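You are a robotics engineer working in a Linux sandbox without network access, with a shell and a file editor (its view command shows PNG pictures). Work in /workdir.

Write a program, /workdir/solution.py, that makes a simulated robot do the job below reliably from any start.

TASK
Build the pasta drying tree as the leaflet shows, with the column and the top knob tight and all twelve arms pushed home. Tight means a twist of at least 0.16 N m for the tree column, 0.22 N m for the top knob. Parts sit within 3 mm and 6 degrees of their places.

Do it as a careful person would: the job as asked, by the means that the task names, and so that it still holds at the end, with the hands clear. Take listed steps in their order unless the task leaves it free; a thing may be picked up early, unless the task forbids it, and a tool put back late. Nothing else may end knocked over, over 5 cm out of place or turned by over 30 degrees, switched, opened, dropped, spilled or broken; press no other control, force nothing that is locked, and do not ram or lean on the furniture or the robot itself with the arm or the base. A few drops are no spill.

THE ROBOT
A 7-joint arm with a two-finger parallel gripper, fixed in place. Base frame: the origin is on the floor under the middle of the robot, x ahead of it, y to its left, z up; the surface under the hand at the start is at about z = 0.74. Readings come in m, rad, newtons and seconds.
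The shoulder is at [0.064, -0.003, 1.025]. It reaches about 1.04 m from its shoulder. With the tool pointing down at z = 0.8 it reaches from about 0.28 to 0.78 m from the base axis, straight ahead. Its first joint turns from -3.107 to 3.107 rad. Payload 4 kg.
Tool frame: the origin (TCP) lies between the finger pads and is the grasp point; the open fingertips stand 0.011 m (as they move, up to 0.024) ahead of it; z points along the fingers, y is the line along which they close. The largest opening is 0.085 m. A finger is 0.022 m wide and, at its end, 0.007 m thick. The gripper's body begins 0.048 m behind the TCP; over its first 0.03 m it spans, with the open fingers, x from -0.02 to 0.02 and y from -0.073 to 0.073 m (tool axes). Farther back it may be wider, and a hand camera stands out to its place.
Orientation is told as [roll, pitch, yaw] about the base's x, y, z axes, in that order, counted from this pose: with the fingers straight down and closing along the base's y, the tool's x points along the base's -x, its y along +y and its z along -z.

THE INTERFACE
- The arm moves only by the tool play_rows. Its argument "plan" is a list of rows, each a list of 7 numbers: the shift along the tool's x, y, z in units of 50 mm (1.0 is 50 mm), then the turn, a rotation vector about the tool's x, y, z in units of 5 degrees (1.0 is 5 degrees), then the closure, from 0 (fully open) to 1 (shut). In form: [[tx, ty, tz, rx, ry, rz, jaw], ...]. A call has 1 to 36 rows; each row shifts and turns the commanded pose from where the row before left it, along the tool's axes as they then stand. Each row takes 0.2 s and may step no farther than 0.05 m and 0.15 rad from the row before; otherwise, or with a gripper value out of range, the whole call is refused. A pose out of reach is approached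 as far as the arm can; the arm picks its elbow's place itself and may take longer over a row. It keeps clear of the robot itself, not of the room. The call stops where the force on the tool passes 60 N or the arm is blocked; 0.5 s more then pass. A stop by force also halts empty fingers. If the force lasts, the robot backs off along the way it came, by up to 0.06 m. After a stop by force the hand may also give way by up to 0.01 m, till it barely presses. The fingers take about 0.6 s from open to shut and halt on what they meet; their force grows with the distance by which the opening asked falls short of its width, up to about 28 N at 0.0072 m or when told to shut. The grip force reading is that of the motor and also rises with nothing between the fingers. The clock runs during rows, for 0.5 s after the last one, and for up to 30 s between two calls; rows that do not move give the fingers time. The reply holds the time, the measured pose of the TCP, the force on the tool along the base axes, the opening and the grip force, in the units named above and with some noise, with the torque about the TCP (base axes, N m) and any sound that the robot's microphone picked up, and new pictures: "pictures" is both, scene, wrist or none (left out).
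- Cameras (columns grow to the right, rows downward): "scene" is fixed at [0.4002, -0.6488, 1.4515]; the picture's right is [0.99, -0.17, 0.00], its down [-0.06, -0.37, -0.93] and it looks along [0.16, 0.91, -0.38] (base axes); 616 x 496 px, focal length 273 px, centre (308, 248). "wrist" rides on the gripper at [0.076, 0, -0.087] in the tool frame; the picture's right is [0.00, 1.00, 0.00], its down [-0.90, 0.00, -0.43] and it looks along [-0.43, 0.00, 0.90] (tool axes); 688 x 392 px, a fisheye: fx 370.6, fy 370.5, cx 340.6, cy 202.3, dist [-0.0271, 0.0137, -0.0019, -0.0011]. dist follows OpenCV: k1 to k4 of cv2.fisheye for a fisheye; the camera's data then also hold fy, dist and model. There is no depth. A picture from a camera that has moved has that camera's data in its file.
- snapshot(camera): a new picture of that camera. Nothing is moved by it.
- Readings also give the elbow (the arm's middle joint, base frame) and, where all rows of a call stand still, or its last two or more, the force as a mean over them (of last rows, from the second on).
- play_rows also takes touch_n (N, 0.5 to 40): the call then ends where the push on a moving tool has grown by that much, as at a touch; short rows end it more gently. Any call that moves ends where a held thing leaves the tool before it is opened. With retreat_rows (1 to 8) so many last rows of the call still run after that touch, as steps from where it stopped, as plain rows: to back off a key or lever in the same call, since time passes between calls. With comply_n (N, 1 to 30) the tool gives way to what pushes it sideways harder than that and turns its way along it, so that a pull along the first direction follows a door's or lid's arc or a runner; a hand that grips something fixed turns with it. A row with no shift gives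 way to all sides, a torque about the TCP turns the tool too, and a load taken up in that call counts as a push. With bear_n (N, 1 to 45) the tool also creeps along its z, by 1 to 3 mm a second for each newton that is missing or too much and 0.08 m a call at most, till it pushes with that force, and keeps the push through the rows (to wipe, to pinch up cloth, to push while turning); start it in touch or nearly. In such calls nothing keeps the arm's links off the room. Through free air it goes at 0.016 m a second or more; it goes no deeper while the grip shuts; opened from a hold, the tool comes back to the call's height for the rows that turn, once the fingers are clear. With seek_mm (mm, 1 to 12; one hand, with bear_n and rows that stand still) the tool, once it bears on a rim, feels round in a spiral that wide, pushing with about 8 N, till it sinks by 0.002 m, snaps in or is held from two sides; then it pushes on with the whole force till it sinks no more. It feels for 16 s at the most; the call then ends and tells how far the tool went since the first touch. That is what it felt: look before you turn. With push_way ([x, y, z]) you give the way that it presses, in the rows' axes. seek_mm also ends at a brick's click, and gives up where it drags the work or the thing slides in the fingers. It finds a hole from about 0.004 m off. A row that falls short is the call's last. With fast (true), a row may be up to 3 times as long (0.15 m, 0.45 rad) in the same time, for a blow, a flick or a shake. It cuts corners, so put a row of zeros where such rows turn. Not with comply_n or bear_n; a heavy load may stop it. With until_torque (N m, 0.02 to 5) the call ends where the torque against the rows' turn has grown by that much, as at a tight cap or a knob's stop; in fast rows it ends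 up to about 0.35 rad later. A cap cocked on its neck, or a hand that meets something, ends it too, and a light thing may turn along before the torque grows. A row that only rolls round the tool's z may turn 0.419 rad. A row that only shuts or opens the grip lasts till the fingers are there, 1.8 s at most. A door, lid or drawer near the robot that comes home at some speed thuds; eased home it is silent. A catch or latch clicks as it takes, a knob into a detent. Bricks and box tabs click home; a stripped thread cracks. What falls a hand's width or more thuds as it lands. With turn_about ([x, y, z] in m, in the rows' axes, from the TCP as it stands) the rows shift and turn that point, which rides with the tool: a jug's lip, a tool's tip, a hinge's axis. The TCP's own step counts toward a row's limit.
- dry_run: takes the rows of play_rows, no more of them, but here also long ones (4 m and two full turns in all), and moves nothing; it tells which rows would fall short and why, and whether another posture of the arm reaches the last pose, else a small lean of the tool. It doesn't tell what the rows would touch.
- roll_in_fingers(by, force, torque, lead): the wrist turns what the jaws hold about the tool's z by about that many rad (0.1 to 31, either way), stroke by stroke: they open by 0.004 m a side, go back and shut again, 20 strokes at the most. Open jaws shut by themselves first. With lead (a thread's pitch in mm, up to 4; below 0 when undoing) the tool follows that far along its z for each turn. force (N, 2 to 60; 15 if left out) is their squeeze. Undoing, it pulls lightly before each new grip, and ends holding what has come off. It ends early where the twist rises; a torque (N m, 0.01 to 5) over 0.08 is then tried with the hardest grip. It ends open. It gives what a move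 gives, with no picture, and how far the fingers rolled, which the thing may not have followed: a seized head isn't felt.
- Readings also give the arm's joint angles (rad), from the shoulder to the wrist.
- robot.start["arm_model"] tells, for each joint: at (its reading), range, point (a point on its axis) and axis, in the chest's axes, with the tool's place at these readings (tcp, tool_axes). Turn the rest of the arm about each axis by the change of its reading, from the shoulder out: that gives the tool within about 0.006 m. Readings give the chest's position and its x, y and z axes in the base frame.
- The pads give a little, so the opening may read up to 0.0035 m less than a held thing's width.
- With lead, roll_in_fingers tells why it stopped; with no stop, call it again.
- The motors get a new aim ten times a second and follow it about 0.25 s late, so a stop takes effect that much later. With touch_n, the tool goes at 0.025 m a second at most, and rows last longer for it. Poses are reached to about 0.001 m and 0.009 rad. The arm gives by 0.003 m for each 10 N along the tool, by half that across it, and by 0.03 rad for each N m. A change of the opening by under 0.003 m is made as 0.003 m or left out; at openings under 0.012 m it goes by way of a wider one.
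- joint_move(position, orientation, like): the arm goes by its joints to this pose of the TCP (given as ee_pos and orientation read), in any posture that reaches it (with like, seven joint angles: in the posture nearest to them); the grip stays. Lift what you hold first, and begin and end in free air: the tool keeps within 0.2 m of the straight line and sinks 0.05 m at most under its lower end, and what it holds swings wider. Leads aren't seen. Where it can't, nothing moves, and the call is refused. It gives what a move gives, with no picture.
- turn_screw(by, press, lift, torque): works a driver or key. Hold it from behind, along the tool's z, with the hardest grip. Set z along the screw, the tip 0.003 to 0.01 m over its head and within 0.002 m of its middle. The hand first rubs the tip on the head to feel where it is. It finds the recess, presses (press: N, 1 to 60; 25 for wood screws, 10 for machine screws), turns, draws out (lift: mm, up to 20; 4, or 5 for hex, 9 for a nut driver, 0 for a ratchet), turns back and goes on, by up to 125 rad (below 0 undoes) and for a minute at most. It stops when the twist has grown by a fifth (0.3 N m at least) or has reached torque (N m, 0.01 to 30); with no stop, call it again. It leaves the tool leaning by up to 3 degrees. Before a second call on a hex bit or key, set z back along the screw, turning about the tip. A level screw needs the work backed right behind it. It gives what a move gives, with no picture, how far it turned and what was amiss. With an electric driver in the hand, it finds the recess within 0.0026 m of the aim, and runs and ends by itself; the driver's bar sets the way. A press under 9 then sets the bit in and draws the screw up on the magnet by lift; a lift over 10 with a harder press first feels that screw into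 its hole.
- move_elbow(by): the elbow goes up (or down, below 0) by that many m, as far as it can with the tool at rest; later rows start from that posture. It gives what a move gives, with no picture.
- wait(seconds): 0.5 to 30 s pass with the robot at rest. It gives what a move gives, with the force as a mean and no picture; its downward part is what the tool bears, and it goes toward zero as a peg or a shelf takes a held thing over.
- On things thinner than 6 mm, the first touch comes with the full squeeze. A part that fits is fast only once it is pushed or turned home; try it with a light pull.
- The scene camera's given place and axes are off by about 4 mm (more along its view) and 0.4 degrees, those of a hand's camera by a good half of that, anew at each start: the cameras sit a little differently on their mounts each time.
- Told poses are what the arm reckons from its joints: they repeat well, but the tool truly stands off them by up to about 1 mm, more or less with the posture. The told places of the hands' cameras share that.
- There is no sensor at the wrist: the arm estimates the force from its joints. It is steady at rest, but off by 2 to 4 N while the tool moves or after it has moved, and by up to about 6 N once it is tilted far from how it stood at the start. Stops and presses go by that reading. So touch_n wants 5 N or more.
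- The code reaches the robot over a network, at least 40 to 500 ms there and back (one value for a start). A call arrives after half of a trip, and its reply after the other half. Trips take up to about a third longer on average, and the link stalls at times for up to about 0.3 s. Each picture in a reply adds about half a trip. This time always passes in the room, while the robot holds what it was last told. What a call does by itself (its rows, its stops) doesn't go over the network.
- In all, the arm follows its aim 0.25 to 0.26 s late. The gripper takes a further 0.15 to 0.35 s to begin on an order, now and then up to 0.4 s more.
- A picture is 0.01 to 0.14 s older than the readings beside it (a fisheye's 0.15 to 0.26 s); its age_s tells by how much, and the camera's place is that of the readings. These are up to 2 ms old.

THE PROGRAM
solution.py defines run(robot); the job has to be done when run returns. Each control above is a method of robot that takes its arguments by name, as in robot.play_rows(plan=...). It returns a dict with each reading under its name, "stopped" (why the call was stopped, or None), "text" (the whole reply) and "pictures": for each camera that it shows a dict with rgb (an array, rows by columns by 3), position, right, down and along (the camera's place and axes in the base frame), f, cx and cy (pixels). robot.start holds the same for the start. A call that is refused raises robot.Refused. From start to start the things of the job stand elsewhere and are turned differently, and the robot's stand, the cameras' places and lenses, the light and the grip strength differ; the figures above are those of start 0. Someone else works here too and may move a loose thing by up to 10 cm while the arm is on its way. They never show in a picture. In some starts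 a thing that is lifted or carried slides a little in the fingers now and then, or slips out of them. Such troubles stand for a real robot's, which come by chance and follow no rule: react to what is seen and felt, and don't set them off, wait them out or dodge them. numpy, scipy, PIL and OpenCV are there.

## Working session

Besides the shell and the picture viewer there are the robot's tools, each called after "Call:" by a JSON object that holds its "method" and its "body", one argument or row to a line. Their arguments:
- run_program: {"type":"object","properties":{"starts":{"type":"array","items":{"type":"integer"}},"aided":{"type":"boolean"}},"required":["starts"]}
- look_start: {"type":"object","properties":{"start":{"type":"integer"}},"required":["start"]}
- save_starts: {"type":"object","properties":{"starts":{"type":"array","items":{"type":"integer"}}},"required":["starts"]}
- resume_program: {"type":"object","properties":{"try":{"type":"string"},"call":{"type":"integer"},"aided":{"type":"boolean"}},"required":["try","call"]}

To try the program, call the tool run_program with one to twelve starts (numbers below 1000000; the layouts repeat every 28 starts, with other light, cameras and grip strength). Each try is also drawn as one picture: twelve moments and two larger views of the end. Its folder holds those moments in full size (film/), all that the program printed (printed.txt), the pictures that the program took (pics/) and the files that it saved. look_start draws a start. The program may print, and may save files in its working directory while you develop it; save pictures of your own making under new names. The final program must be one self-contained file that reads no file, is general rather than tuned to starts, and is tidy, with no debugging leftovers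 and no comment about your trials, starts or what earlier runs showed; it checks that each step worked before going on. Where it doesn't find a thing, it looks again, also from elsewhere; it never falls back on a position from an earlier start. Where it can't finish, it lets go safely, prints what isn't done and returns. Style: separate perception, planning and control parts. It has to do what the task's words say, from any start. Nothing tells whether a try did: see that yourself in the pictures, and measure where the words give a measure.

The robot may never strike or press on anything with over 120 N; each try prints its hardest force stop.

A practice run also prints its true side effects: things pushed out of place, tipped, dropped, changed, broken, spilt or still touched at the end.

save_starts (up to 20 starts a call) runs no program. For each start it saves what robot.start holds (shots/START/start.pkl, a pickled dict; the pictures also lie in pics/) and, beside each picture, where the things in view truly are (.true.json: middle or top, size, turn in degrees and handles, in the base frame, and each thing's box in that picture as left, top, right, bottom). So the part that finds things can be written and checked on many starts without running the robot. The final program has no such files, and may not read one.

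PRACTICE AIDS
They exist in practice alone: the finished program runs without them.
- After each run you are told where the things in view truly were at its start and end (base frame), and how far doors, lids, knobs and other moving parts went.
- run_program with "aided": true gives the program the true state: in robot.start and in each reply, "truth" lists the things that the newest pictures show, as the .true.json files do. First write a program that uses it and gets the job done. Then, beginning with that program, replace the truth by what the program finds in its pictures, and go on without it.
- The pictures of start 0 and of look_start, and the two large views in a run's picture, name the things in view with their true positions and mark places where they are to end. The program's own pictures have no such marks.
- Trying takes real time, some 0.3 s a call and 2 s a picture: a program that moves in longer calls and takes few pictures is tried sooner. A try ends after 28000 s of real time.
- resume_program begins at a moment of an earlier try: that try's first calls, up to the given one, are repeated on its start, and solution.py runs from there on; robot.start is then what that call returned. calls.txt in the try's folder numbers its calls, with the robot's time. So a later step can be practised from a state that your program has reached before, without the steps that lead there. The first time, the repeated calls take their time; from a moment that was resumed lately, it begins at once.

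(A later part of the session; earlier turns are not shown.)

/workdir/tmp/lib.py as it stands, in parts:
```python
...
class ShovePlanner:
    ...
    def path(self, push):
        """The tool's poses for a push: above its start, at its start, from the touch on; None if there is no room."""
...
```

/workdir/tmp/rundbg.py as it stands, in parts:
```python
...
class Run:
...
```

Call:
{"method": "run_program", "body": {
  "starts": [35,36,37,38,39,40,41,59]
}}

```text
start 35: the program ran to its end; ended at 1540 s after 508 calls; force stops 0; side effects: none; picture: runs/066_start35/film.png
truly, at the start (base frame, m): marble base middle [0.449, 0.265, 0.759], turned -45.0 degrees; arm hub middle [-0.007, 0.561, 0.754], turned -31.0 degrees; tree spacer middle [0.438, 0.047, 0.75], turned -92.0 degrees; drying arm middle [0.079, 0.619, 0.749], turned -16.0 degrees; drying arm middle [0.235, 0.45, 0.746], turned 140.0 degrees; drying arm middle [0.387, 0.431, 0.75], turned -2.0 degrees; drying arm middle [0.243, 0.238, 0.746], turned 176.0 degrees; arm hub middle [0.192, 0.357, 0.754], turned 24.0 degrees; tree spacer middle [0.396, 0.124, 0.75], turned 140.0 degrees; drying arm middle [0.387, 0.564, 0.746], turned 132.0 degrees; drying arm middle [0.172, 0.466, 0.746], turned 134.0 degrees; drying arm middle [0.638, 0.161, 0.762], turned 45.0 degrees; drying arm middle [0.668, 0.131, 0.762], turned 45.0 degrees; arm hub middle [0.546, 0.415, 0.754], turned 157.0 degrees; tree spacer middle [0.321, 0.107, 0.75], turned -134.0 degrees; drying arm middle [0.561, -0.112, 0.746], turned 142.0 degrees
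truly, at the end (base frame, m): marble base middle [0.449, 0.265, 0.759], turned -45.0 degrees; arm hub middle [0.448, 0.266, 0.994], turned -98.0 degrees; tree spacer middle [0.449, 0.266, 1.018], turned -74.0 degrees; drying arm middle [0.52, 0.211, 0.941], turned 143.0 degrees; drying arm middle [0.435, 0.177, 0.989], turned -98.0 degrees; drying arm middle [0.48, 0.182, 0.894], turned -69.0 degrees; drying arm middle [0.416, 0.349, 0.893], turned -69.0 degrees; arm hub middle [0.449, 0.265, 0.946], turned 52.0 degrees; drying arm middle [0.506, 0.335, 0.941], turned 51.0 degrees; drying arm middle [0.36, 0.279, 0.991], turned 171.0 degrees; drying arm middle [0.365, 0.234, 0.894], turned -160.0 degrees; drying arm middle [0.379, 0.321, 0.941], turned 142.0 degrees; arm hub middle [0.448, 0.265, 0.898], turned 111.0 degrees; drying arm middle [0.537, 0.253, 0.989], turned 172.0 degrees; drying arm middle [0.533, 0.294, 0.893], turned 18.0 degrees; drying arm middle [0.462, 0.354, 0.991], turned -98.0 degrees
The tree is built.

start 36: the simulator could not run this start; take another

start 37: the simulator could not run this start; take another

start 38: the program ran to its end; ended at 1452 s after 525 calls; force stops 0; side effects: none; picture: runs/066_start38/film.png
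truly, at the start (base frame, m): marble base middle [0.542, 0.094, 0.759], turned 173.0 degrees; arm hub middle [0.354, 0.57, 0.754], turned -57.0 degrees; tree spacer middle [0.342, 0.228, 0.75], turned -140.0 degrees; drying arm middle [0.647, 0.342, 0.746], turned 82.0 degrees; drying arm middle [0.495, 0.456, 0.761], turned 167.0 degrees; drying arm middle [0.616, 0.573, 0.746], turned -34.0 degrees; drying arm middle [0.527, 0.389, 0.762], turned -6.0 degrees; arm hub middle [0.356, 0.453, 0.754], turned -30.0 degrees; tree spacer middle [0.676, 0.067, 0.75], turned -147.0 degrees; drying arm middle [0.523, 0.347, 0.762], turned -6.0 degrees; drying arm middle [0.31, 0.064, 0.746], turned -18.0 degrees; drying arm middle [0.544, -0.414, 0.746], turned -177.0 degrees; drying arm middle [0.522, -0.19, 0.762], turned 3.0 degrees; arm hub middle [0.335, 0.336, 0.754], turned -39.0 degrees; tree spacer middle [0.273, -0.096, 0.75], turned -149.0 degrees; drying arm middle [0.457, -0.071, 0.746], turned 165.0 degrees
truly, at the end (base frame, m): marble base middle [0.541, 0.091, 0.759], turned 171.0 degrees; arm hub middle [0.542, 0.091, 0.946], turned 123.0 degrees; drying arm middle [0.452, 0.088, 0.893], turned 3.0 degrees; drying arm middle [0.582, 0.17, 0.991], turned -117.0 degrees; drying arm middle [0.621, 0.05, 0.989], turned 153.0 degrees; drying arm middle [0.589, 0.014, 0.941], turned -59.0 degrees; arm hub middle [0.542, 0.091, 0.994], turned -27.0 degrees; drying arm middle [0.534, 0.18, 0.894], turned 96.0 degrees; drying arm middle [0.545, 0.002, 0.893], turned -88.0 degrees; drying arm middle [0.462, 0.131, 0.991], turned -27.0 degrees; drying arm middle [0.619, 0.137, 0.941], turned 30.0 degrees; arm hub middle [0.542, 0.092, 0.898], turned 93.0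 degrees; tree spacer middle [0.542, 0.091, 1.018], turned -132.0 degrees; drying arm middle [0.631, 0.093, 0.894], turned -180.0 degrees; drying arm middle [0.493, 0.166, 0.943], turned -57.0 degrees; drying arm middle [0.467, 0.041, 0.943], turned 34.0 degrees
The tree is built.

start 39: the simulator could not run this start; take another

start 40: the program ran to its end; ended at 1813 s after 657 calls; force stops 0; side effects: none; picture: runs/066_start40/film.png
truly, at the start (base frame, m): marble base middle [0.334, 0.255, 0.759], turned 28.0 degrees; arm hub middle [0.051, 0.512, 0.754], turned -70.0 degrees; tree spacer middle [0.449, 0.05, 0.75], turned -153.0 degrees; drying arm middle [0.15, 0.639, 0.762], turned 43.0 degrees; drying arm middle [0.18, 0.607, 0.762], turned 43.0 degrees; drying arm middle [0.209, 0.576, 0.762], turned 43.0 degrees; drying arm middle [0.073, 0.702, 0.749], turned -45.0 degrees; arm hub middle [0.08, 0.402, 0.754], turned -78.0 degrees; tree spacer middle [0.394, 0.102, 0.75], turned -110.0 degrees; drying arm middle [-0.013, 0.553, 0.746], turned 43.0 degrees; drying arm middle [0.459, 0.559, 0.746], turned -22.0 degrees; drying arm middle [0.612, 0.013, 0.746], turned -59.0 degrees; drying arm middle [0.608, 0.188, 0.763], turned -125.0 degrees; arm hub middle [0.216, 0.399, 0.754], turned -118.0 degrees; tree spacer middle [0.561, -0.017, 0.75], turned -43.0 degrees; drying arm middle [0.668, 0.289, 0.746], turned -54.0 degrees
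truly, at the end (base frame, m): marble base middle [0.335, 0.255, 0.759], turned 28.0 degrees; arm hub middle [0.334, 0.254, 0.994], turned -119.0 degrees; tree spacer middle [0.334, 0.254, 0.97], turned -106.0 degrees; drying arm middle [0.342, 0.165, 0.893], turned -85.0 degrees; drying arm middle [0.412, 0.299, 0.941], turned 30.0 degrees; drying arm middle [0.412, 0.21, 0.989], turned -30.0 degrees; drying arm middle [0.289, 0.331, 0.941], turned 121.0 degrees; arm hub middle [0.335, 0.254, 0.946], turned -149.0 degrees; drying arm middle [0.385, 0.18, 0.941], turned -55.0 degrees; drying arm middle [0.244, 0.251, 0.892], turned 2.0 degrees; drying arm middle [0.255, 0.297, 0.991], turned -28.0 degrees; drying arm middle [0.334, 0.344, 0.893], turned -90.0 degrees; arm hub middle [0.335, 0.254, 0.898], turned -87.0 degrees; tree spacer middle [0.334, 0.255, 1.018], turned 107.0 degrees; drying arm middle [0.425, 0.255, 0.893], turned 180.0 degrees; drying arm middle [0.259, 0.207, 0.941], turned -149.0 degrees
Trouble while setting the knob on the rod: the fingers closed to 0 mm and not on the knob.
Trouble while fitting arm 4 of the bottom hub: the arm has shifted in the fingers.
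Trouble while fitting arm 4 of the bottom hub: the arm does not go into its hole.
The tree is built.

start 41: the program ran to its end; ended at 108 s after 91 calls; force stops 0; side effects: none; picture: runs/066_start41/film.png
truly, at the start (base frame, m): marble base middle [0.375, 0.314, 0.759], turned 41.0 degrees; arm hub middle [0.124, 0.429, 0.754], turned -143.0 degrees; tree spacer middle [0.217, 0.346, 0.75], turned -58.0 degrees; drying arm middle [0.087, 0.816, 0.749], turned -95.0 degrees; drying arm middle [0.13, 0.699, 0.762], turned 48.0 degrees; drying arm middle [0.162, 0.67, 0.762], turned 48.0 degrees; drying arm middle [-0.043, 0.684, 0.746], turned -43.0 degrees; arm hub middle [0.412, 0.537, 0.754], turned 74.0 degrees; tree spacer middle [0.266, 0.227, 0.75], turned -99.0 degrees; drying arm middle [0.226, 0.613, 0.762], turned 48.0 degrees; drying arm middle [0.319, 0.594, 0.746], turned -118.0 degrees; drying arm middle [0.445, 0.108, 0.746], turned -43.0 degrees; drying arm middle [0.571, 0.185, 0.762], turned 48.0 degrees; arm hub middle [0.253, 0.457, 0.754], turned 37.0 degrees; tree spacer middle [0.317, 0.187, 0.75], turned 73.0 degrees; drying arm middle [0.456, 0.395, 0.746], turned -43.0 degrees
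truly, at the end (base frame, m): marble base middle [0.375, 0.314, 0.759], turned 41.0 degrees; arm hub middle [0.124, 0.429, 0.754], turned -143.0 degrees; tree spacer middle [0.217, 0.346, 0.75], turned -58.0 degrees; drying arm middle [0.087, 0.816, 0.749], turned -95.0 degrees; drying arm middle [0.13, 0.699, 0.762], turned 48.0 degrees; drying arm middle [0.162, 0.67, 0.762], turned 48.0 degrees; drying arm middle [-0.043, 0.684, 0.746], turned -43.0 degrees; arm hub middle [0.412, 0.537, 0.754], turned 74.0 degrees; tree spacer middle [0.266, 0.227, 0.75], turned -99.0 degrees; drying arm middle [0.226, 0.613, 0.762], turned 48.0 degrees; drying arm middle [0.319, 0.594, 0.746], turned -118.0 degrees; drying arm middle [0.445, 0.108, 0.746], turned -43.0 degrees; drying arm middle [0.571, 0.185, 0.762], turned 48.0 degrees; arm hub middle [0.253, 0.457, 0.754], turned 37.0 degrees; tree spacer middle [0.317, 0.187, 0.75], turned 73.0 degrees; drying arm middle [0.456, 0.395, 0.746], turned -43.0 degrees
Trouble while looking over the table: there is no room to look from.
Trouble while looking over the table: a straight move was stopped: it fell short.
solution.py:2113: RuntimeWarning: Mean of empty slice.
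  for at in bearings[::1 if self.kin.bearing_of(self.arm.pose.p) < bearings.mean() else -1]:
  ret = ret.dtype.type(ret / rcount)
Trouble while looking over the table: there is no way to look over the table.
Trouble while looking over the table: a straight move was stopped: it fell short.
Trouble while looking over the table: there is no way to look over the table.
Trouble while looking over the table: a straight move was stopped: it fell short.
Trouble while looking over the table: there is no way to look over the table.
Trouble while looking over the table: a straight move was stopped: it fell short.
Trouble while looking over the table: there is no way to look over the table.
Trouble while looking over the table: a straight move was stopped: it fell short.
Not done: looking over the table; setting the column on its stud; screwing the column tight; fitting the bottom hub; fitting the bottom spacer; fitting the middle hub; fitting the middle spacer; fitting the top hub; fitting the top spacer; staggering the hubs; setting the knob on the rod; screwing the knob tight; making room at the arms; fitting arm 1 of the bottom hub; fitting arm 2 of the bottom hub; fitting arm 3 of the bottom hub; fitting arm 4 of the bottom hub; fitting arm 1 of the middle hub; fitting arm 2 of the middle hub; fitting arm 3 of the middle hub; fitting arm 4 of the middle hub; fitting arm 1 of the top hub; fitting arm 2 of the top hub; fitting arm 3 of the top hub; fitting arm 4 of the top hub; checking that all arms are home.

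start 59: the simulator could not run this start; take another
```

```bash
cd /workdir; ls -la runs/066_*/ | grep -v -E "^total|\.$" | head -70; cut -c1-260 runs/066_start41/trace.txt | head -60; free -m; dmesg 2>/dev/null | tail -5
```

```text
runs/066_start35/:
-rw-r--r--   1 agent agent 1381751 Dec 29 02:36 calls.pkl
-rw-r--r--   1 agent agent   11330 Jan  1  1970 calls.txt
drwxr-xr-x   2 agent agent    4096 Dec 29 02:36 film
-rw-r--r--   1 agent agent 1310016 Jan  1  1970 film.png
drwxr-xr-x   2 agent agent   12288 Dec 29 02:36 pics
-rw-r--r--   1 agent agent      19 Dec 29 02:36 printed.txt
-rw-r--r--   1 agent agent  146834 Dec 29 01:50 solution.py
-rw-r--r--   1 agent agent  170525 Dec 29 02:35 states.pkl
-rw-r--r--   1 agent agent   24581 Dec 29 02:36 trace.txt

runs/066_start36/:
drwxr-xr-x   2 agent agent   4096 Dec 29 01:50 .link
-rw-r--r--   1 agent agent  35887 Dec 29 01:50 calls.pkl
drwxr-xr-x   2 agent agent   4096 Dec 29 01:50 pics
-rw-r--r--   1 agent agent      0 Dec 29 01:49 printed.txt
-rw-r--r--   1 agent agent 146834 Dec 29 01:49 solution.py
-rw-r--r--   1 agent agent    948 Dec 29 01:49 states.pkl
-rw-r--r--   1 agent agent     38 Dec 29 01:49 trace.txt

runs/066_start37/:
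drwxr-xr-x   2 agent agent   4096 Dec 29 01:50 .link
-rw-r--r--   1 agent agent  35969 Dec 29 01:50 calls.pkl
drwxr-xr-x   2 agent agent   4096 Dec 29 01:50 pics
-rw-r--r--   1 agent agent      0 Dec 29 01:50 printed.txt
-rw-r--r--   1 agent agent 146834 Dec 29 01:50 solution.py
-rw-r--r--   1 agent agent    948 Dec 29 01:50 states.pkl
-rw-r--r--   1 agent agent     38 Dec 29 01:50 trace.txt

runs/066_start38/:
-rw-r--r--   1 agent agent 1400100 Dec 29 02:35 calls.pkl
-rw-r--r--   1 agent agent   11675 Jan  1  1970 calls.txt
drwxr-xr-x   2 agent agent    4096 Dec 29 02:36 film
-rw-r--r--   1 agent agent 1404809 Jan  1  1970 film.png
drwxr-xr-x   2 agent agent   12288 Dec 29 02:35 pics
-rw-r--r--   1 agent agent      19 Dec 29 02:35 printed.txt
-rw-r--r--   1 agent agent  146834 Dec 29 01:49 solution.py
-rw-r--r--   1 agent agent  171076 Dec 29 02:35 states.pkl
-rw-r--r--   1 agent agent   23788 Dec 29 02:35 trace.txt

runs/066_start39/:
drwxr-xr-x   2 agent agent   4096 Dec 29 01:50 .link
-rw-r--r--   1 agent agent  31989 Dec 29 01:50 calls.pkl
drwxr-xr-x   2 agent agent   4096 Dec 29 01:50 pics
-rw-r--r--   1 agent agent      0 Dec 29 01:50 printed.txt
-rw-r--r--   1 agent agent 146834 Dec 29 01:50 solution.py
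-rw-r--r--   1 agent agent    948 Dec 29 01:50 states.pkl
-rw-r--r--   1 agent agent     38 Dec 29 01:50 trace.txt

runs/066_start40/:
-rw-r--r--   1 agent agent 1746795 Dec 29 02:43 calls.pkl
-rw-r--r--   1 agent agent   14767 Jan  1  1970 calls.txt
drwxr-xr-x   2 agent agent    4096 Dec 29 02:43 film
-rw-r--r--   1 agent agent 1308670 Jan  1  1970 film.png
drwxr-xr-x   2 agent agent   12288 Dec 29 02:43 pics
-rw-r--r--   1 agent agent     275 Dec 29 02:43 printed.txt
-rw-r--r--   1 agent agent  146834 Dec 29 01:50 solution.py
-rw-r--r--   1 agent agent  192513 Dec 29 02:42 states.pkl
-rw-r--r--   1 agent agent   30828 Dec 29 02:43 trace.txt

runs/066_start41/:
-rw-r--r--   1 agent agent  121057 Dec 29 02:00 calls.pkl
-rw-r--r--   1 agent agent    1854 Jan  1  1970 calls.txt
drwxr-xr-x   2 agent agent    4096 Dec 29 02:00 film
-rw-r--r--   1 agent agent 1343222 Jan  1  1970 film.png
drwxr-xr-x   2 agent agent    4096 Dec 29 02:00 pics
-rw-r--r--   1 agent agent    1916 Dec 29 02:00 printed.txt
-rw-r--r--   1 agent agent  146834 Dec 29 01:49 solution.py
-rw-r--r--   1 agent agent   49397 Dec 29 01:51 states.pkl
-rw-r--r--   1 agent agent    6156 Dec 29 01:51 trace.txt
[0 0s c0] STEP looking over the table
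[9 19s c0]    ! play_rows out of reach, approached as far as the arm can: row 3 (row 3: joint 1 at its end (1 is at the shoulder)
[11 21s c0]    ! play_rows out of reach, approached as far as the arm can: row 1 (row 1: joint 1 at its end (1 is at the shoulder)
[13 22s c0]    ! play_rows out of reach, approached as far as the arm can: row 1 (row 1: joint 1 at its end (1 is at the shoulder)
[17 30s c0] stock c0.96 h1.00 h1.00 s0.96 s0.96 s0.95 k1.00 a0.98 a0.97 a0.95 a0.95 a0.94 a0.93
[18 45s c11]    ! play_rows out of reach, approached as far as the arm can: row 11 (row 11: joint 1 at its end (1 is at the shoulder)
[20 46s c11]    ! play_rows out of reach, approached as far as the arm can: row 1 (row 1: joint 1 at its end (1 is at the shoulder)
[22 48s c11]    ! play_rows out of reach, approached as far as the arm can: row 1 (row 1: joint 1 at its end (1 is at the shoulder)
[24 50s c11]    ! play_rows out of reach, approached as far as the arm can: row 1 (row 1: joint 1 at its end (1 is at the shoulder)
[26 52s c11]    ! play_rows out of reach, approached as far as the arm can: row 1 (row 1: joint 1 at its end (1 is at the shoulder)
[28 53s c11]    ! play_rows out of reach, approached as far as the arm can: row 1 (row 1: joint 1 at its end (1 is at the shoulder)
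[30 55s c11]    ! play_rows out of reach, approached as far as the arm can: row 1 (row 1: joint 1 at its end (1 is at the shoulder)
[32 56s c11]    ! play_rows out of reach, approached as far as the arm can: row 1 (row 1: joint 1 at its end (1 is at the shoulder)
[34 58s c11]    ! play_rows out of reach, approached as far as the arm can: row 1 (row 1: joint 1 at its end (1 is at the shoulder)
[36 60s c11]    ! play_rows out of reach, approached as far as the arm can: row 1 (row 1: joint 1 at its end (1 is at the shoulder)
[38 61s c11]    ! play_rows out of reach, approached as far as the arm can: row 1 (row 1: joint 1 at its end (1 is at the shoulder)
[40 63s c11]    ! play_rows out of reach, approached as far as the arm can: row 1 (row 1: joint 1 at its end (1 is at the shoulder)
[42 64s c12]    ! play_rows out of reach, approached as far as the arm can: row 1 (row 1: joint 1 at its end (1 is at the shoulder)
[44 66s c12]    ! play_rows out of reach, approached as far as the arm can: row 1 (row 1: joint 1 at its end (1 is at the shoulder)
[46 68s c12]    ! play_rows out of reach, approached as far as the arm can: row 1 (row 1: joint 1 at its end (1 is at the shoulder)
[48 69s c12]    ! play_rows out of reach, approached as far as the arm can: row 1 (row 1: joint 1 at its end (1 is at the shoulder)
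[50 71s c12]    ! play_rows out of reach, approached as far as the arm can: row 1 (row 1: joint 1 at its end (1 is at the shoulder)
[52 72s c12]    ! play_rows out of reach, approached as far as the arm can: row 1 (row 1: joint 1 at its end (1 is at the shoulder)
[54 74s c12]    ! play_rows out of reach, approached as far as the arm can: row 1 (row 1: joint 1 at its end (1 is at the shoulder)
[56 76s c12]    ! play_rows out of reach, approached as far as the arm can: row 1 (row 1: joint 1 at its end (1 is at the shoulder)
[58 77s c12]    ! play_rows out of reach, approached as far as the arm can: row 1 (row 1: joint 1 at its end (1 is at the shoulder)
[58 77s c12] TROUBLE there is no room to look from
[59 78s c12]    ! play_rows out of reach, approached as far as the arm can: row 1 (row 1: joint 1 at its end (1 is at the shoulder)
[59 78s c12] TROUBLE a straight move was stopped: it fell short
[59 78s c12] TROUBLE there is no way to look over the table
[60 79s c12]    ! play_rows out of reach, approached as far as the arm can: row 1 (row 1: joint 1 at its end (1 is at the shoulder)
[60 79s c12] TROUBLE a straight move was stopped: it fell short
[60 79s c12] TROUBLE there is no way to look over the table
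[61 80s c12]    ! play_rows out of reach, approached as far as the arm can: row 1 (row 1: joint 1 at its end (1 is at the shoulder)
[61 80s c12] TROUBLE a straight move was stopped: it fell short
[61 80s c12] TROUBLE there is no way to look over the table
[62 80s c12]    ! play_rows out of reach, approached as far as the arm can: row 1 (row 1: joint 1 at its end (1 is at the shoulder)
[62 80s c12] TROUBLE a straight move was stopped: it fell short
[62 80s c12] TROUBLE there is no way to look over the table
[63 81s c12]    ! play_rows out of reach, approached as far as the arm can: row 1 (row 1: joint 1 at its end (1 is at the shoulder)
[63 81s c12] TROUBLE a straight move was stopped: it fell short
[65 83s c12]    ! play_rows out of reach, approached as far as the arm can: row 1 (row 1: joint 1 at its end (1 is at the shoulder)
[67 84s c12]    ! play_rows out of reach, approached as far as the arm can: row 1 (row 1: joint 1 at its end (1 is at the shoulder)
[69 86s c12]    ! play_rows out of reach, approached as far as the arm can: row 1 (row 1: joint 1 at its end (1 is at the shoulder)
[71 88s c12]    ! play_rows out of reach, approached as far as the arm can: row 1 (row 1: joint 1 at its end (1 is at the shoulder)
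[73 89s c12]    ! play_rows out of reach, approached as far as the arm can: row 1 (row 1: joint 1 at its end (1 is at the shoulder)
[75 91s c12]    ! play_rows out of reach, approached as far as the arm can: row 1 (row 1: joint 1 at its end (1 is at the shoulder)
[77 92s c12]    ! play_rows out of reach, approached as far as the arm can: row 1 (row 1: joint 1 at its end (1 is at the shoulder)
[79 94s c12]    ! play_rows out of reach, approached as far as the arm can: row 1 (row 1: joint 1 at its end (1 is at the shoulder)
[81 96s c12]    ! play_rows out of reach, approached as far as the arm can: row 1 (row 1: joint 1 at its end (1 is at the shoulder)
[83 97s c12]    ! play_rows out of reach, approached as far as the arm can: row 1 (row 1: joint 1 at its end (1 is at the shoulder)
[85 99s c12]    ! play_rows out of reach, approached as far as the arm can: row 1 (row 1: joint 1 at its end (1 is at the shoulder)
[87 100s c12]    ! play_rows out of reach, approached as far as the arm can: row 1 (row 1: joint 1 at its end (1 is at the shoulder)
               total        used        free      shared  buff/cache   available
Mem:            3984         356        3627          13         229        3628
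Swap:              0           0           0
```

View /workdir/runs/066_start41/film.png

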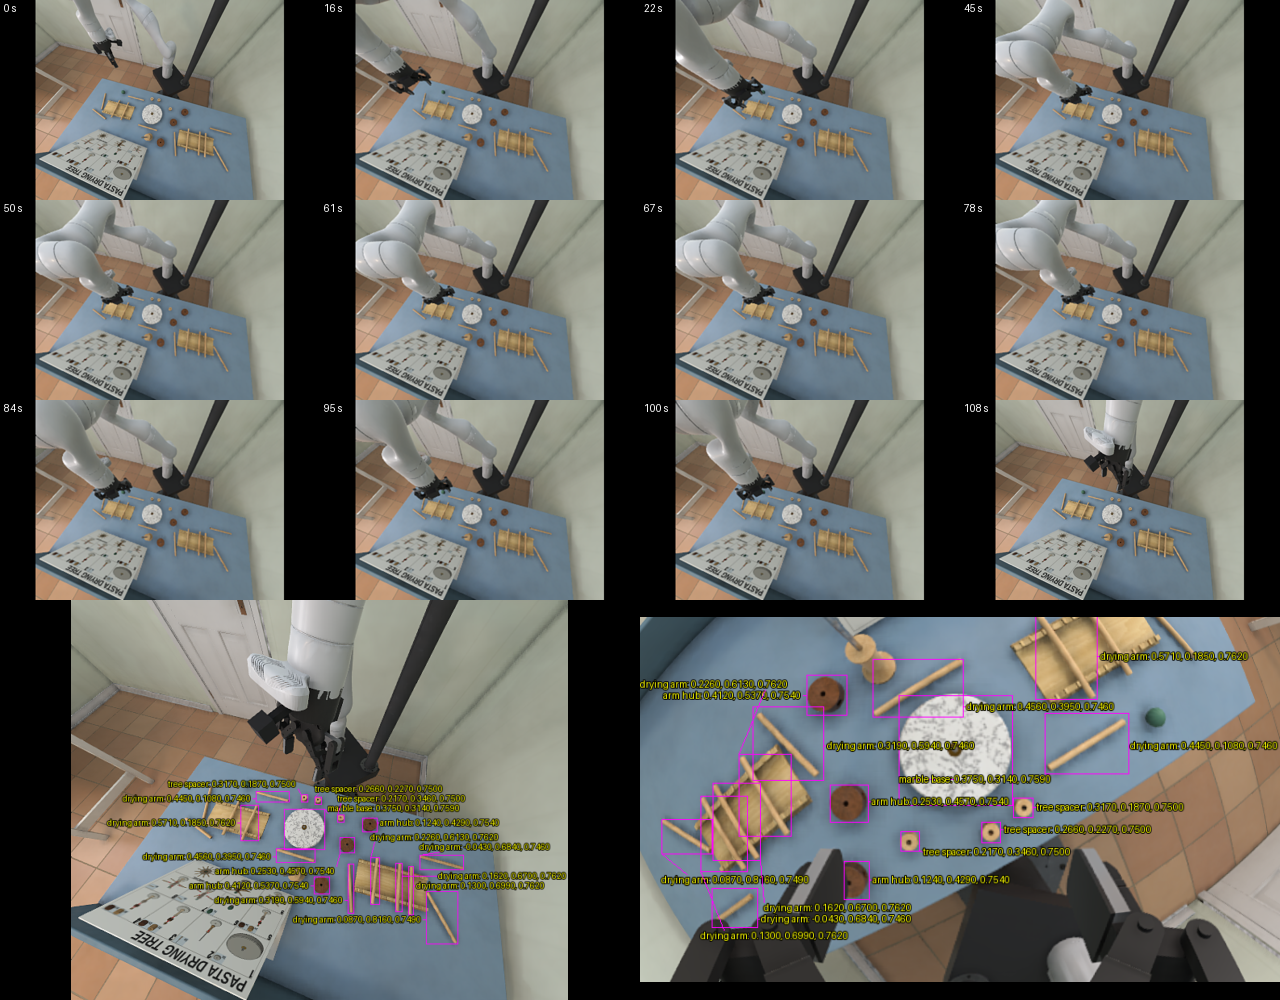

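```bash
cd /workdir/tmp; python3 - <<'EOF'
from rundbg import *
r=Run('066_start41')
for i in list(range(1,26))+[58,59,63,65,85,86,87,88,89,90,91]:
    c=r.calls[i]; q=c['r']
    print(i,c['n'],c['rows'],q['joint angles'],q['ee_pos'],q['elbow'],(q['stopped'] or '')[:50])
print(r.calls[9]['r']['text'])
print(r.calls[10]['r']['text'])
import os
for d in sorted(os.listdir('/workdir/runs')):
    if d>='045' and os.path.exists(f'/workdir/runs/{d}/calls.pkl'):
        try:
            rr=Run(d); 
            Q=np.array([c['r']['joint angles'] for c in rr.calls.values()])
            if 1 in rr.calls: print(d,rr.calls[1]['r']['joint angles'],'j1',Q[:,0].min(),Q[:,0].max(),'j3',Q[:,2].min(),Q[:,2].max(),'j2',Q[:,1].min())
        except Exception as e: print(d,e)
EOF
```

```text
1 play_rows 4 [2.114, -0.771, 1.323, 1.477, 0.771, 1.808, 2.485] [0.4569, -0.0524, 1.0999] [0.2181, -0.2421, 1.331] 
2 move_elbow 0 [2.197, -0.312, 2.086, 1.475, 0.272, 1.508, 3.033] [0.457, -0.052, 1.0999] [0.1449, -0.092, 1.427] 
3 play_rows 36 [2.765, -0.564, 2.468, 1.065, 0.34, 1.613, -1.651] [0.579, 0.0033, 1.0897] [0.2719, -0.0659, 1.3832] 
4 play_rows 4 [2.766, -0.59, 2.426, 1.04, 0.375, 1.627, -1.93] [0.5861, 0.0079, 1.0877] [0.2811, -0.0691, 1.377] 
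5 play_rows 1 [2.766, -0.59, 2.426, 1.04, 0.375, 1.627, -1.929] [0.5861, 0.0079, 1.0878] [0.2811, -0.0691, 1.377] 
6 play_rows 6 [3.009, -0.623, 2.286, 1.038, 0.456, 1.653, -1.984] [0.56, 0.1607, 1.0883] [0.3019, -0.016, 1.369] 
7 move_elbow 0 [3.049, -0.599, 2.391, 1.037, 0.393, 1.637, -1.941] [0.56, 0.1608, 1.0884] [0.294, -0.0049, 1.3752] 
8 play_rows 1 [3.049, -0.599, 2.391, 1.037, 0.393, 1.637, -1.943] [0.56, 0.1607, 1.0883] [0.294, -0.0049, 1.3752] 
9 play_rows 6 [3.061, -0.881, 1.588, 1.049, 0.946, 1.876, -2.29] [0.5226, 0.2496, 1.0887] [0.381, -0.014, 1.297] 
10 move_elbow 0 [3.061, -0.853, 1.648, 1.047, 0.899, 1.848, -2.265] [0.5227, 0.2496, 1.089] [0.373, -0.0128, 1.3061] 
11 play_rows 4 [3.063, -0.843, 1.669, 1.049, 0.881, 1.838, -2.258] [0.5217, 0.2497, 1.089] [0.37, -0.0121, 1.3088] 
12 move_elbow 0 [3.065, -0.845, 1.669, 1.047, 0.883, 1.84, -2.258] [0.5219, 0.2507, 1.0889] [0.3699, -0.011, 1.3091] 
13 play_rows 4 [3.06, -0.843, 1.663, 1.056, 0.881, 1.829, -2.255] [0.5216, 0.252, 1.0888] [0.37, -0.0131, 1.3089] 
14 move_elbow 0 [3.06, -0.843, 1.663, 1.056, 0.881, 1.829, -2.255] [0.5216, 0.2521, 1.0889] [0.37, -0.0131, 1.3089] 
15 play_rows 13 [2.285, -0.836, 1.682, 1.049, 0.869, 1.834, -2.25] [0.5633, -0.1467, 1.0894] [0.2709, -0.225, 1.3121] 
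16 move_elbow 0 [2.602, -0.541, 2.728, 1.035, 0.208, 1.602, -1.817] [0.5636, -0.1463, 1.0891] [0.253, -0.095, 1.387] 
17 play_rows 1 [2.602, -0.541, 2.726, 1.035, 0.208, 1.602, -1.817] [0.5634, -0.1465, 1.0888] [0.253, -0.095, 1.387] 
18 play_rows 17 [3.061, -0.977, 1.59, 1.253, 1.026, 1.916, -2.772] [0.4977, 0.2187, 1.0166] [0.4049, -0.0159, 1.2649] 
19 move_elbow 0 [3.061, -0.937, 1.66, 1.251, 0.977, 1.874, -2.74] [0.4976, 0.2188, 1.0169] [0.3949, -0.0141, 1.2791] 
20 play_rows 7 [3.058, -0.988, 1.566, 1.264, 1.038, 1.922, -2.791] [0.4959, 0.2204, 1.0159] [0.4079, -0.0181, 1.2619] 
21 move_elbow 0 [3.056, -0.937, 1.651, 1.265, 0.977, 1.866, -2.752] [0.4959, 0.2204, 1.0162] [0.395, -0.0159, 1.2791] 
22 play_rows 7 [3.06, -0.956, 1.616, 1.274, 1.0, 1.881, -2.772] [0.4932, 0.2228, 1.0146] [0.3999, -0.016, 1.2722] 
23 move_elbow 0 [3.06, -0.939, 1.646, 1.274, 0.979, 1.864, -2.758] [0.4934, 0.2224, 1.015] [0.3962, -0.0152, 1.2781] 
24 play_rows 7 [3.06, -0.939, 1.648, 1.272, 0.976, 1.862, -2.765] [0.4934, 0.2225, 1.0148] [0.3962, -0.0152, 1.2781] 
25 move_elbow 0 [3.06, -0.939, 1.648, 1.272, 0.976, 1.864, -2.765] [0.4934, 0.2225, 1.015] [0.3962, -0.0152, 1.2781] 
58 play_rows 8 [3.06, -0.909, 1.641, 1.311, 0.962, 1.822, -2.794] [0.4844, 0.2349, 1.0203] [0.3881, -0.0148, 1.2878] 
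59 play_rows 5 [3.058, -0.897, 1.635, 1.286, 0.956, 1.834, -2.78] [0.486, 0.2343, 1.0311] [0.3849, -0.0149, 1.2919] 
63 play_rows 3 [3.06, -0.812, 1.689, 1.196, 0.883, 1.859, -2.704] [0.4889, 0.2295, 1.071] [0.3611, -0.012, 1.3192] 
65 play_rows 9 [3.061, -0.826, 1.658, 1.192, 0.902, 1.878, -2.717] [0.4879, 0.231, 1.073] [0.3649, -0.012, 1.3149] 
85 play_rows 13 [3.061, -0.799, 1.634, 1.203, 0.904, 1.871, -2.677] [0.4817, 0.2377, 1.0857] [0.3571, -0.012, 1.323] 
86 move_elbow 0 [3.061, -0.799, 1.634, 1.201, 0.904, 1.873, -2.677] [0.482, 0.2378, 1.0858] [0.3571, -0.012, 1.323] 
87 play_rows 12 [3.056, -0.819, 1.559, 1.229, 0.944, 1.895, -2.672] [0.4749, 0.2412, 1.0896] [0.3628, -0.0141, 1.317] 
88 move_elbow 0 [3.058, -0.756, 1.67, 1.227, 0.864, 1.831, -2.615] [0.475, 0.2414, 1.0899] [0.3441, -0.0121, 1.3362] 
89 play_rows 16 [2.927, -0.445, 1.358, 1.461, 0.712, 1.669, -1.199] [0.3325, 0.3016, 1.1722] [0.234, -0.027, 1.407] 
90 move_elbow 0 [2.876, -0.124, 1.782, 1.463, 0.333, 1.463, -0.824] [0.3327, 0.3015, 1.1722] [0.1079, 0.0009, 1.4431] 
91 play_rows 1 [2.876, -0.126, 1.78, 1.463, 0.333, 1.463, -0.824] [0.3327, 0.3015, 1.172] [0.1081, -0.0, 1.443] 
time: 19.2
ee_pos: [0.5226, 0.2496, 1.0887]
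orientation: [-0.003, -0.004, 1.915]
force: [1.6, -0.6, -1.0]
ft_torque: [0.1, 0.07, 0.07]
width: 0.0853
grip_force: 0.0
joint angles: [3.061, -0.881, 1.588, 1.049, 0.946, 1.876, -2.29]
elbow: [0.381, -0.014, 1.297]
out of reach, approached as far as the arm can: row 3 (row 3: joint 1 at its end (1 is at the shoulder); short by 0.021 m and 0.052 rad)
joints allow a turn about the tool's z of: [0.698, -5.411]
chest position: [-0.0, -0.0001, 1.0248]
chest axes: [[1.0, 0.0, 0.0], [0.0, 1.0, 0.0], [0.0, 0.0, 1.0]]
time: 20.1
ee_pos: [0.5227, 0.2496, 1.089]
orientation: [-0.005, -0.002, 1.915]
force: [-0.1, -0.7, -0.7]
ft_torque: [-0.01, -0.07, 0.04]
width: 0.0853
grip_force: 0.0
joint angles: [3.061, -0.853, 1.648, 1.047, 0.899, 1.848, -2.265]
elbow: [0.373, -0.0128, 1.3061]
out of reach, approached as far as the arm can: row 1
chest position: [-0.0, -0.0001, 1.0248]
chest axes: [[1.0, 0.0, 0.0], [0.0, 1.0, 0.0], [0.0, 0.0, 1.0]]
045_start6 [0.059, 0.445, -0.684, 1.213, 0.276, 1.576, 2.449] j1 -0.82 1.21 j3 -0.74 0.766 j2 0.187
045_start8 [-0.11, 0.506, -0.717, 1.133, 0.325, 1.611, 2.613] j1 -1.264 1.101 j3 -1.112 0.771 j2 0.236
046_start10 [0.539, 0.358, -0.168, 1.251, 0.058, 1.538, 2.443] j1 -1.185 1.44 j3 -0.986 1.325 j2 0.178
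046_start8 [-0.11, 0.506, -0.717, 1.133, 0.325, 1.609, 2.615] j1 -1.353 1.667 j3 -1.075 1.005 j2 0.155
047_start14 [0.143, 0.473, 0.766, 1.168, -0.319, 1.618, -2.595] j1 -0.463 1.918 j3 -1.0 0.766 j2 -0.021
047_start15 [1.648, 0.361, -0.024, 1.237, 0.009, 1.543, 1.47] j1 -0.218 1.915 j3 -1.925 0.972 j2 -0.274
048_start16 [1.197, 0.291, -0.009, 1.337, 0.002, 1.511, 1.936] j1 1.197 1.962 j3 -1.175 0.656 j2 0.291
048_start17 [0.761, 0.576, 1.531, 1.396, -0.579, 1.695, -2.461] j1 -1.443 1.272 j3 -0.997 1.531 j2 -0.29
049_start16 [1.515, 0.38, 0.298, 1.546, -0.115, 1.234, 0.11] j1 0.555 1.963 j3 -1.951 0.398 j2 0.119
050_start16 [1.197, 0.291, -0.009, 1.337, 0.002, 1.513, 1.936] j1 -0.136 1.969 j3 -1.723 0.654 j2 0.079
051_start16 [1.197, 0.291, -0.009, 1.337, 0.002, 1.513, 1.936] j1 -0.487 1.967 j3 -1.682 0.654 j2 -0.497
051_start17 [0.761, 0.576, 1.531, 1.396, -0.579, 1.695, -2.463] j1 -1.281 1.501 j3 -0.99 1.531 j2 -0.4
052_start16 [1.197, 0.291, -0.009, 1.337, 0.002, 1.515, 1.936] j1 1.197 1.972 j3 -1.58 -0.009 j2 0.291
053_start18 [-0.572, 0.414, -1.028, 1.365, 0.351, 1.555, 2.719] j1 -0.572 1.909 j3 -1.028 1.3 j2 -0.017
053_start19 [-0.382, 0.45, 0.44, 1.129, -0.187, 1.599, -2.363] j1 -1.253 1.276 j3 -0.564 1.0 j2 -0.368
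054_start20 [-0.972, 0.244, 0.007, 1.401, 0.002, 1.494, -2.157] j1 -1.382 1.381 j3 -1.016 0.726 j2 -0.356
054_start21 [-0.166, 0.541, -0.86, 1.129, 0.403, 1.63, 2.552] j1 -0.293 1.918 j3 -1.159 0.99 j2 -0.454
055_start22 [0.953, 0.305, 0.044, 1.318, -0.014, 1.518, 2.231] j1 -0.456 1.909 j3 -1.03 1.096 j2 -0.195
055_start23 [0.333, 0.469, 0.789, 1.182, -0.328, 1.613, -2.759] j1 -0.536 1.85 j3 -0.99 1.025 j2 -0.278
056_start24 [-0.295, 0.457, 0.529, 1.136, -0.225, 1.604, -2.372] j1 -1.297 1.107 j3 -1.023 1.025 j2 -0.234
056_start25 [0.63, 0.33, -0.161, 1.288, 0.052, 1.525, 2.358] j1 -0.3 1.871 j3 -1.052 0.73 j2 0.058
058_start26 [-0.672, 0.607, -1.218, 1.211, 0.569, 1.676, 2.733] j1 -0.672 1.908 j3 -1.218 1.098 j2 -0.124
058_start27 [-0.518, 0.428, -1.199, 1.417, 0.396, 1.56, 2.489] j1 -0.6 1.897 j3 -1.199 0.763 j2 0.094
059_start26 [-0.672, 0.607, -1.218, 1.21, 0.569, 1.676, 2.733] j1 -0.672 1.937 j3 -1.616 0.942 j2 -0.012
059_start28 [-0.449, 0.436, -0.944, 1.306, 0.349, 1.567, 2.693] j1 -0.449 1.707 j3 -0.944 1.292 j2 -0.101
060_start29 [-0.499, 0.414, -1.103, 1.393, 0.367, 1.555, 2.569] j1 -1.084 1.51 j3 -1.236 1.92 j2 -0.045
060_start30 [-0.717, 0.396, -1.14, 1.424, 0.36, 1.545, 2.74] j1 -1.199 1.372 j3 -1.14 1.072 j2 -0.426
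060_start32 [0.625, 0.449, -0.094, 1.108, 0.038, 1.587, 2.431] j1 -1.248 1.407 j3 -0.935 1.813 j2 -0.082
060_start34 [-0.686, 0.499, -1.108, 1.299, 0.443, 1.6, 2.789] j1 -1.293 1.552 j3 -1.108 1.061 j2 -0.215
062_start20 [-0.972, 0.246, 0.007, 1.401, 0.002, 1.494, -2.157] j1 -1.382 0.675 j3 -1.012 0.34 j2 -0.112
062_start24 [-0.295, 0.456, 0.529, 1.138, -0.225, 1.602, -2.372] j1 -1.056 0.962 j3 -0.894 0.562 j2 -0.113
064_start19 [-0.38, 0.45, 0.44, 1.129, -0.187, 1.599, -2.363] j1 -1.239 1.223 j3 -0.661 1.126 j2 -0.279
064_start20 [-0.972, 0.246, 0.007, 1.401, 0.002, 1.494, -2.157] j1 -1.391 1.428 j3 -1.016 1.796 j2 -0.108
064_start24 [-0.295, 0.457, 0.529, 1.136, -0.225, 1.604, -2.372] j1 -1.058 0.96 j3 -0.88 0.565 j2 -0.035
064_start34 [-0.686, 0.499, -1.108, 1.299, 0.443, 1.6, 2.789] j1 -1.257 1.417 j3 -1.216 1.361 j2 -0.106
066_start35 [0.269, 0.393, 0.796, 1.29, -0.278, 1.569, -2.653] j1 -0.304 1.962 j3 -0.876 0.902 j2 -0.11
066_start36 [-1.15, 0.288, 0.066, 1.34, -0.019, 1.513, -1.925] j1 -1.314 0.737 j3 -0.614 0.066 j2 0.288
066_start37 [0.138, 0.424, 0.764, 1.239, -0.29, 1.585, -2.567] j1 -0.284 1.71 j3 -0.377 0.764 j2 0.424
066_start38 [-0.403, 0.564, -0.958, 1.14, 0.456, 1.644, 2.705] j1 -0.976 1.491 j3 -0.983 0.819 j2 -0.141
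066_start39 [1.578, 0.145, -0.021, 1.525, 0.003, 1.471, 1.543] j1 -0.073 1.693 j3 -0.091 0.524 j2 0.145
066_start40 [0.731, 0.246, -0.07, 1.401, 0.017, 1.494, 2.346] j1 -0.485 1.946 j3 -1.094 1.115 j2 -0.36
066_start41 [2.114, -0.771, 1.323, 1.477, 0.771, 1.808, 2.485] j1 2.114 3.067 j3 1.323 2.728 j2 -0.988
066_start59 [-0.14, 0.384, -0.791, 1.323, 0.271, 1.543, 2.522] j1 -0.14 1.66 j3 -0.791 0.532 j2 0.347
```

```bash
cd /workdir; cat src/40_planning.py
```

```text
# ======================================================================================
# Planning: kinematics, clearances, paths
# ======================================================================================

def finger_spheres(opening):
    """Rows of (x, y, z, radius) in the tool frame that fill the two finger pads."""
    tip, inner = fingertip_reach(opening), opening / 2
    one = [(x, inner + 0.0035, tip - s, 0.0035)
           for s in (0.0035, 0.010, 0.017, 0.024, 0.031) for x in (-0.0078, 0.0, 0.0078)]
    one += [(x, inner + 0.008, tip - s, 0.005) for s in (0.020, 0.030) for x in (-0.005, 0.005)]
    return np.array(one + [(x, -y, z, r) for x, y, z, r in one])


def body_spheres(opening):
    """The same for the finger links, the gripper's body, the cameras and the wrist."""
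    tip, inner = fingertip_reach(opening), opening / 2
    one = [(x, inner + 0.008, tip - 0.045, 0.009) for x in (-0.011, 0.011)]
    one += [(x, inner + 0.023, tip - 0.051, 0.009) for x in (-0.006, 0.006)]
    one += [(0, 0.027, -0.066, 0.02), (0, 0.044 + inner / 4, -0.066, 0.02), (0.06, 0.025, -0.14, 0.025)]
    middle = [(0, 0, -0.068, 0.02), (-0.044, 0, -0.088, 0.016), (-0.044, 0, -0.106, 0.016),
              (0.080, 0, -0.094, 0.024), (0.05, 0, -0.11, 0.014), (0, 0, -0.31, 0.055)]
    middle += [(0, 0, -z, 0.04) for z in (0.115, 0.145, 0.18, 0.22, 0.26)]
    return np.array(one + [(x, -y, z, r) for x, y, z, r in one] + middle)


def hand_spheres(opening):
    """The same for the whole hand, with the space that the fingers sweep as they shut."""
    across = np.linspace(-1, 1, int(opening / 0.012) + 2) * max(opening / 2 - 0.003, 0)
    swept = [(0, y, fingertip_reach(2 * abs(y)) - s, 0.01) for y in across for s in (0.01, 0.028)]
    return np.vstack([finger_spheres(opening), swept, body_spheres(opening)])


def clearance(pts, radii, obstacles):
    """For each set of spheres the smallest gap to the obstacles; gaps over 5 cm are not told apart."""
    gap = np.full(len(pts), 0.05)
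    centres = pts.mean(1)
    spans = (np.linalg.norm(pts - centres[:, None], axis=-1) + radii).max(1)
    for shape in obstacles:
        near = shape.distance(centres) - spans < gap
        if near.any():
            gap[near] = np.minimum(gap[near], (shape.distance(pts[near]) - radii).min(-1))
    return gap


class Kinematics:
    """The arm with its elbow as high as the robot's mast lets it be.

    A posture is the bearing of the wrist, the pitch of the upper arm before it swings aside, and joints 4 to 7.
    """

    LOW = np.array([-2.9, -0.6, 0.16, -2.4, 0.35, -2.95])
    HIGH = np.array([2.9, 1.7, 2.47, 2.4, 2.0, 2.95])
    LINK_RADIUS, ELBOW_PLAY, MAX_SWING = 0.055, 0.04, 0.95
    MAST = Box(upright((-0.055, 0.169, 1.1)), np.array([0.028, 0.028, 0.5]))
    HEAD = Box(upright((-0.02, 0.18, 1.53)), np.array([0.07, 0.06, 0.065]))
    UPPER_ROOM, FORE_ROOM = 0.06, 0.1       # how far from the mast's axis the links pass

    def __init__(self, start):
        model = start["arm_model"]
        point = np.array(model["point"])
        chest, axes = np.array(start["chest position"]), np.array(start["chest axes"])
        self.shoulder = chest + np.array([point[0, 0], point[0, 1], point[1, 2]]) @ axes
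        self.upper = np.linalg.norm(point[3] - point[1])
        self.fore = np.linalg.norm(point[5] - point[3])
        self.hand = np.linalg.norm(np.array(model["tcp"]) - point[5])

    def rise(self, q4):
        """The angle between the upper arm and the line from shoulder to wrist."""
        return np.arctan2(self.fore * np.sin(q4), self.upper + self.fore * np.cos(q4))

    def swing(self, q):
        """How far the elbow swings to the right, about the line to the wrist, for both links to pass the mast."""
        swing = np.zeros(q.shape[:-1])
        if np.all(q[..., 0] < np.pi / 2):
            return swing
        rise = self.rise(q[..., 2])
        line = about(2, q[..., 0]) @ about(1, q[..., 1] + rise)
        along, radius = self.upper * np.cos(rise), self.upper * np.sin(rise) + 1e-6
        wrist = self.shoulder + (along + self.fore * np.cos(q[..., 2] - rise))[..., None] * line[..., 2]
        for end, side, room in ((self.shoulder, -1, self.UPPER_ROOM), (wrist, 1, self.FORE_ROOM)):
            graze = np.arcsin(np.minimum(room / level_distance(self.MAST.pose.p, end), 1))
            normal = heading(bearing(self.MAST.pose.p - end) + side * (graze + np.pi / 2))
            x, y, z = (dot(normal, line[..., i]) for i in range(3))
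            share = (dot(normal, end - self.shoulder) - along * z) / (radius * np.hypot(x, y))
            needed = np.arctan2(-y, -x) - np.arccos(np.clip(share, -1, 1)) + np.maximum(share - 1, 0)
            swing = np.maximum(swing, needed * (side * z > 0) * (q[..., 0] > np.pi / 2))
        return swing

    def link_axes(self, q):
        """The axes of the upper arm and of the forearm."""
        rise = self.rise(q[..., 2])
        upper = about(2, q[..., 0]) @ about(1, q[..., 1] + rise) @ about(2, self.swing(q)) @ about(1, -rise)
        return upper, upper @ about(1, q[..., 2])

    def inverse(self, poses):
        d = poses.p - self.hand * poses.R[..., 2] - self.shoulder
        out = np.hypot(d[..., 0], d[..., 1])
        bend = (out ** 2 + d[..., 2] ** 2 - self.upper ** 2 - self.fore ** 2) / (2 * self.upper * self.fore)
        q4 = np.arccos(np.clip(bend, -1, 1))
        q = np.stack([bearing(d), np.arctan2(out, d[..., 2]) - self.rise(q4), q4], -1)
        m = np.swapaxes(self.link_axes(q)[1], -1, -2) @ poses.R @ about(2, np.pi)
        q5 = -np.arctan2(m[..., 1, 2], m[..., 0, 2])
        q6 = np.arccos(np.clip(m[..., 2, 2], -1, 1))
        q7 = -np.arctan2(m[..., 2, 1], -m[..., 2, 0])
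        return np.concatenate([q, np.stack([q5, q6, q7], -1)], -1)

    def forward(self, q):
        """Elbow, wrist and tool pose."""
        upper, fore = self.link_axes(q)
        R = fore @ about(2, -q[..., 3]) @ about(1, q[..., 4]) @ about(2, np.pi - q[..., 5])
        elbow = self.shoulder + self.upper * upper[..., 2]
        wrist = elbow + self.fore * fore[..., 2]
        return elbow, wrist, Pose(wrist + self.hand * R[..., 2], R)

    def margin(self, q):
        """How far the posture is from the nearest end of a working range."""
        return np.minimum(np.minimum(q - self.LOW, self.HIGH - q).min(-1), (self.MAX_SWING - self.swing(q)) / 2)

    def link_clearance(self, q, obstacles):
        elbow, wrist, _ = self.forward(q)
        fore, upper = np.arange(6) / 6, np.array([0.15, 0.3, 0.45])
        pts = [elbow + t * (wrist - elbow) for t in fore] + [elbow + t * (self.shoulder - elbow) for t in upper]
        return clearance(np.stack(pts, -2), self.LINK_RADIUS + self.ELBOW_PLAY * (1 - np.r_[fore, upper]), obstacles)

    def gaps(self, q, spheres, obstacles):
        """The least room between the arm with these spheres on its tool, the obstacles and itself."""
        elbow, _, poses = self.forward(q)
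        pts, upper = carried(poses, spheres), (elbow - self.shoulder)[:, None]
        along = np.clip(dot(pts - self.shoulder, upper) / self.upper ** 2, 0, 1)
        own = np.linalg.norm(pts - self.shoulder - along[..., None] * upper, axis=-1) - spheres[:, 3] - self.LINK_RADIUS
        return np.min([own.min(1), clearance(pts, spheres[:, 3], obstacles + [self.MAST, self.HEAD]),
                       self.link_clearance(q, obstacles), 0.2 * (self.MAX_SWING - self.swing(q))], 0)

    def bearing_of(self, point):
        return bearing(np.asarray(point) - self.shoulder)

    def range_of(self, point):
        return level_distance(point, self.shoulder)


class RoadMap:
    """Finds a path between two postures that is straight in joint space from corner to corner."""

    MARGINS = ((0.02, 0.2), (0.008, 0.04))      # the room wanted, and how fast it has to grow from the ends
    EFFORT = np.array([1.6, 1.6, 1.2, 1.0, 1.0, 1.0])
    MAX_CHECKS = 500

    def __init__(self, kinematics, q_from, q_to, spheres, obstacles):
        self.kin, self.spheres, self.obstacles = kinematics, spheres, obstacles
        self.nodes = np.array([q_from, q_to])
        self.end_gaps = self.kin.gaps(self.nodes, spheres, obstacles)
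        self.end_places = carried(self.kin.forward(self.nodes)[2], spheres[::8])
        self.edges = {}

    def legs(self):
        """Dense stacks of tool poses from corner to corner, or None."""
        chain = [0, 1]
        if not self.clear(0, 1, 0):
            self.nodes = np.vstack([self.nodes, self.candidates()])
            chain = self.search(0) or self.search(1)
        return chain and [self.kin.forward(self.between(a, b, 0.01))[2] for a, b in zip(chain, chain[1:])]

    def candidates(self):
        """Postures beside both ends, and ones above the direct way that are drawn in or upright."""
        ends, found = self.nodes[:2], []
        poses = self.kin.forward(ends)[2]
        for way, distance in itertools.product(itertools.product((-1, 0, 1), (-1, 0, 1), (-1, 0)), (0.04, 0.11)):
            for rise in (0, distance):
                found.append(self.postures(poses.shifted(distance * poses.R @ unit(way) + rise * UP), ends))
        line = np.linspace(*ends, 5)
        poses = self.kin.forward(line)[2]
        righting = turn_matrix(unit(np.cross(poses.axis, -UP)) * np.arccos(np.clip(-poses.axis[:, 2:], -1, 1)))
        for rise, inward, R in itertools.product(
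                (0.03, 0.08, 0.15, 0.23, 0.32, 0.42), (0.0, 0.08, 0.17, 0.28, -0.08), (poses.R, righting @ poses.R)):
            found.append(self.postures(Pose(poses.p + rise * UP - inward * heading(line[:, 0]), R), line))
        q = np.vstack(found)
        q = np.vstack([q, q + np.random.default_rng(0).normal(0, (0.25, 0.15, 0.15, 0.3, 0.3, 0.8), q.shape)])
        return q[self.kin.margin(q) >= 0]

    def postures(self, poses, like):
        q = self.kin.inverse(poses)
        q[:, 5] = np.clip(like[:, 5] + wrap(q[:, 5] - like[:, 5]), self.kin.LOW[5], self.kin.HIGH[5])
        return q

    def free(self, q):
        """For each of the margins, which of the postures keep it."""
        places = carried(self.kin.forward(q)[2], self.spheres[::8])
        travel = np.linalg.norm(places[:, None] - self.end_places, axis=-1).mean(-1)
        gaps = self.kin.gaps(q, self.spheres, self.obstacles)
        return [gaps >= np.minimum(room, (self.end_gaps - 0.001 + growth * travel).min(1))
                for room, growth in self.MARGINS]

    def between(self, a, b, step):
        one, other = self.nodes[[a, b]]
        return np.linspace(one, other, int(np.abs(other - one).max() / step) + 2)

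    def clear(self, a, b, tier):
        edge = min(a, b), max(a, b)
        if edge not in self.edges:
            self.edges[edge] = [free.all() for free in self.free(self.between(a, b, 0.035))]
        return self.edges[edge][tier]

    def search(self, tier):
        """Grows a tree of nodes from each end, short detours first, until the two meet."""
        cost = np.linalg.norm((self.nodes[:, None] - self.nodes) * self.EFFORT, axis=-1)
        free, trees = self.free(self.nodes)[tier], ({0: None}, {1: None})
        order = [node for node in np.argsort(cost[0] + cost[1]) if free[node] and node > 1]
        limit = len(self.edges) + self.MAX_CHECKS
        for node in [1] + order[:30] + order[::7] + order:
            for end, tree in enumerate(trees):
                if node not in tree:
                    near = sorted(tree, key=lambda other: cost[node, other])[:2] + [end]
                    tree.update(itertools.islice(((node, other) for other in near if self.clear(node, other, tier)), 1))
            if node in trees[0] and node in trees[1]:
                return self.shortened(self.branch(trees[0], node)[::-1] + self.branch(trees[1], node)[1:], tier)
            if len(self.edges) > limit:
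                break
        return None

    @staticmethod
    def branch(tree, node):
        chain = [node]
        while tree[chain[-1]] is not None:
            chain.append(tree[chain[-1]])
        return chain

    def shortened(self, chain, tier):
        kept = chain[:1]
        while kept[-1] != chain[-1]:
            kept.append(next(node for node in chain[::-1] if self.clear(kept[-1], node, tier)))
        return kept
```

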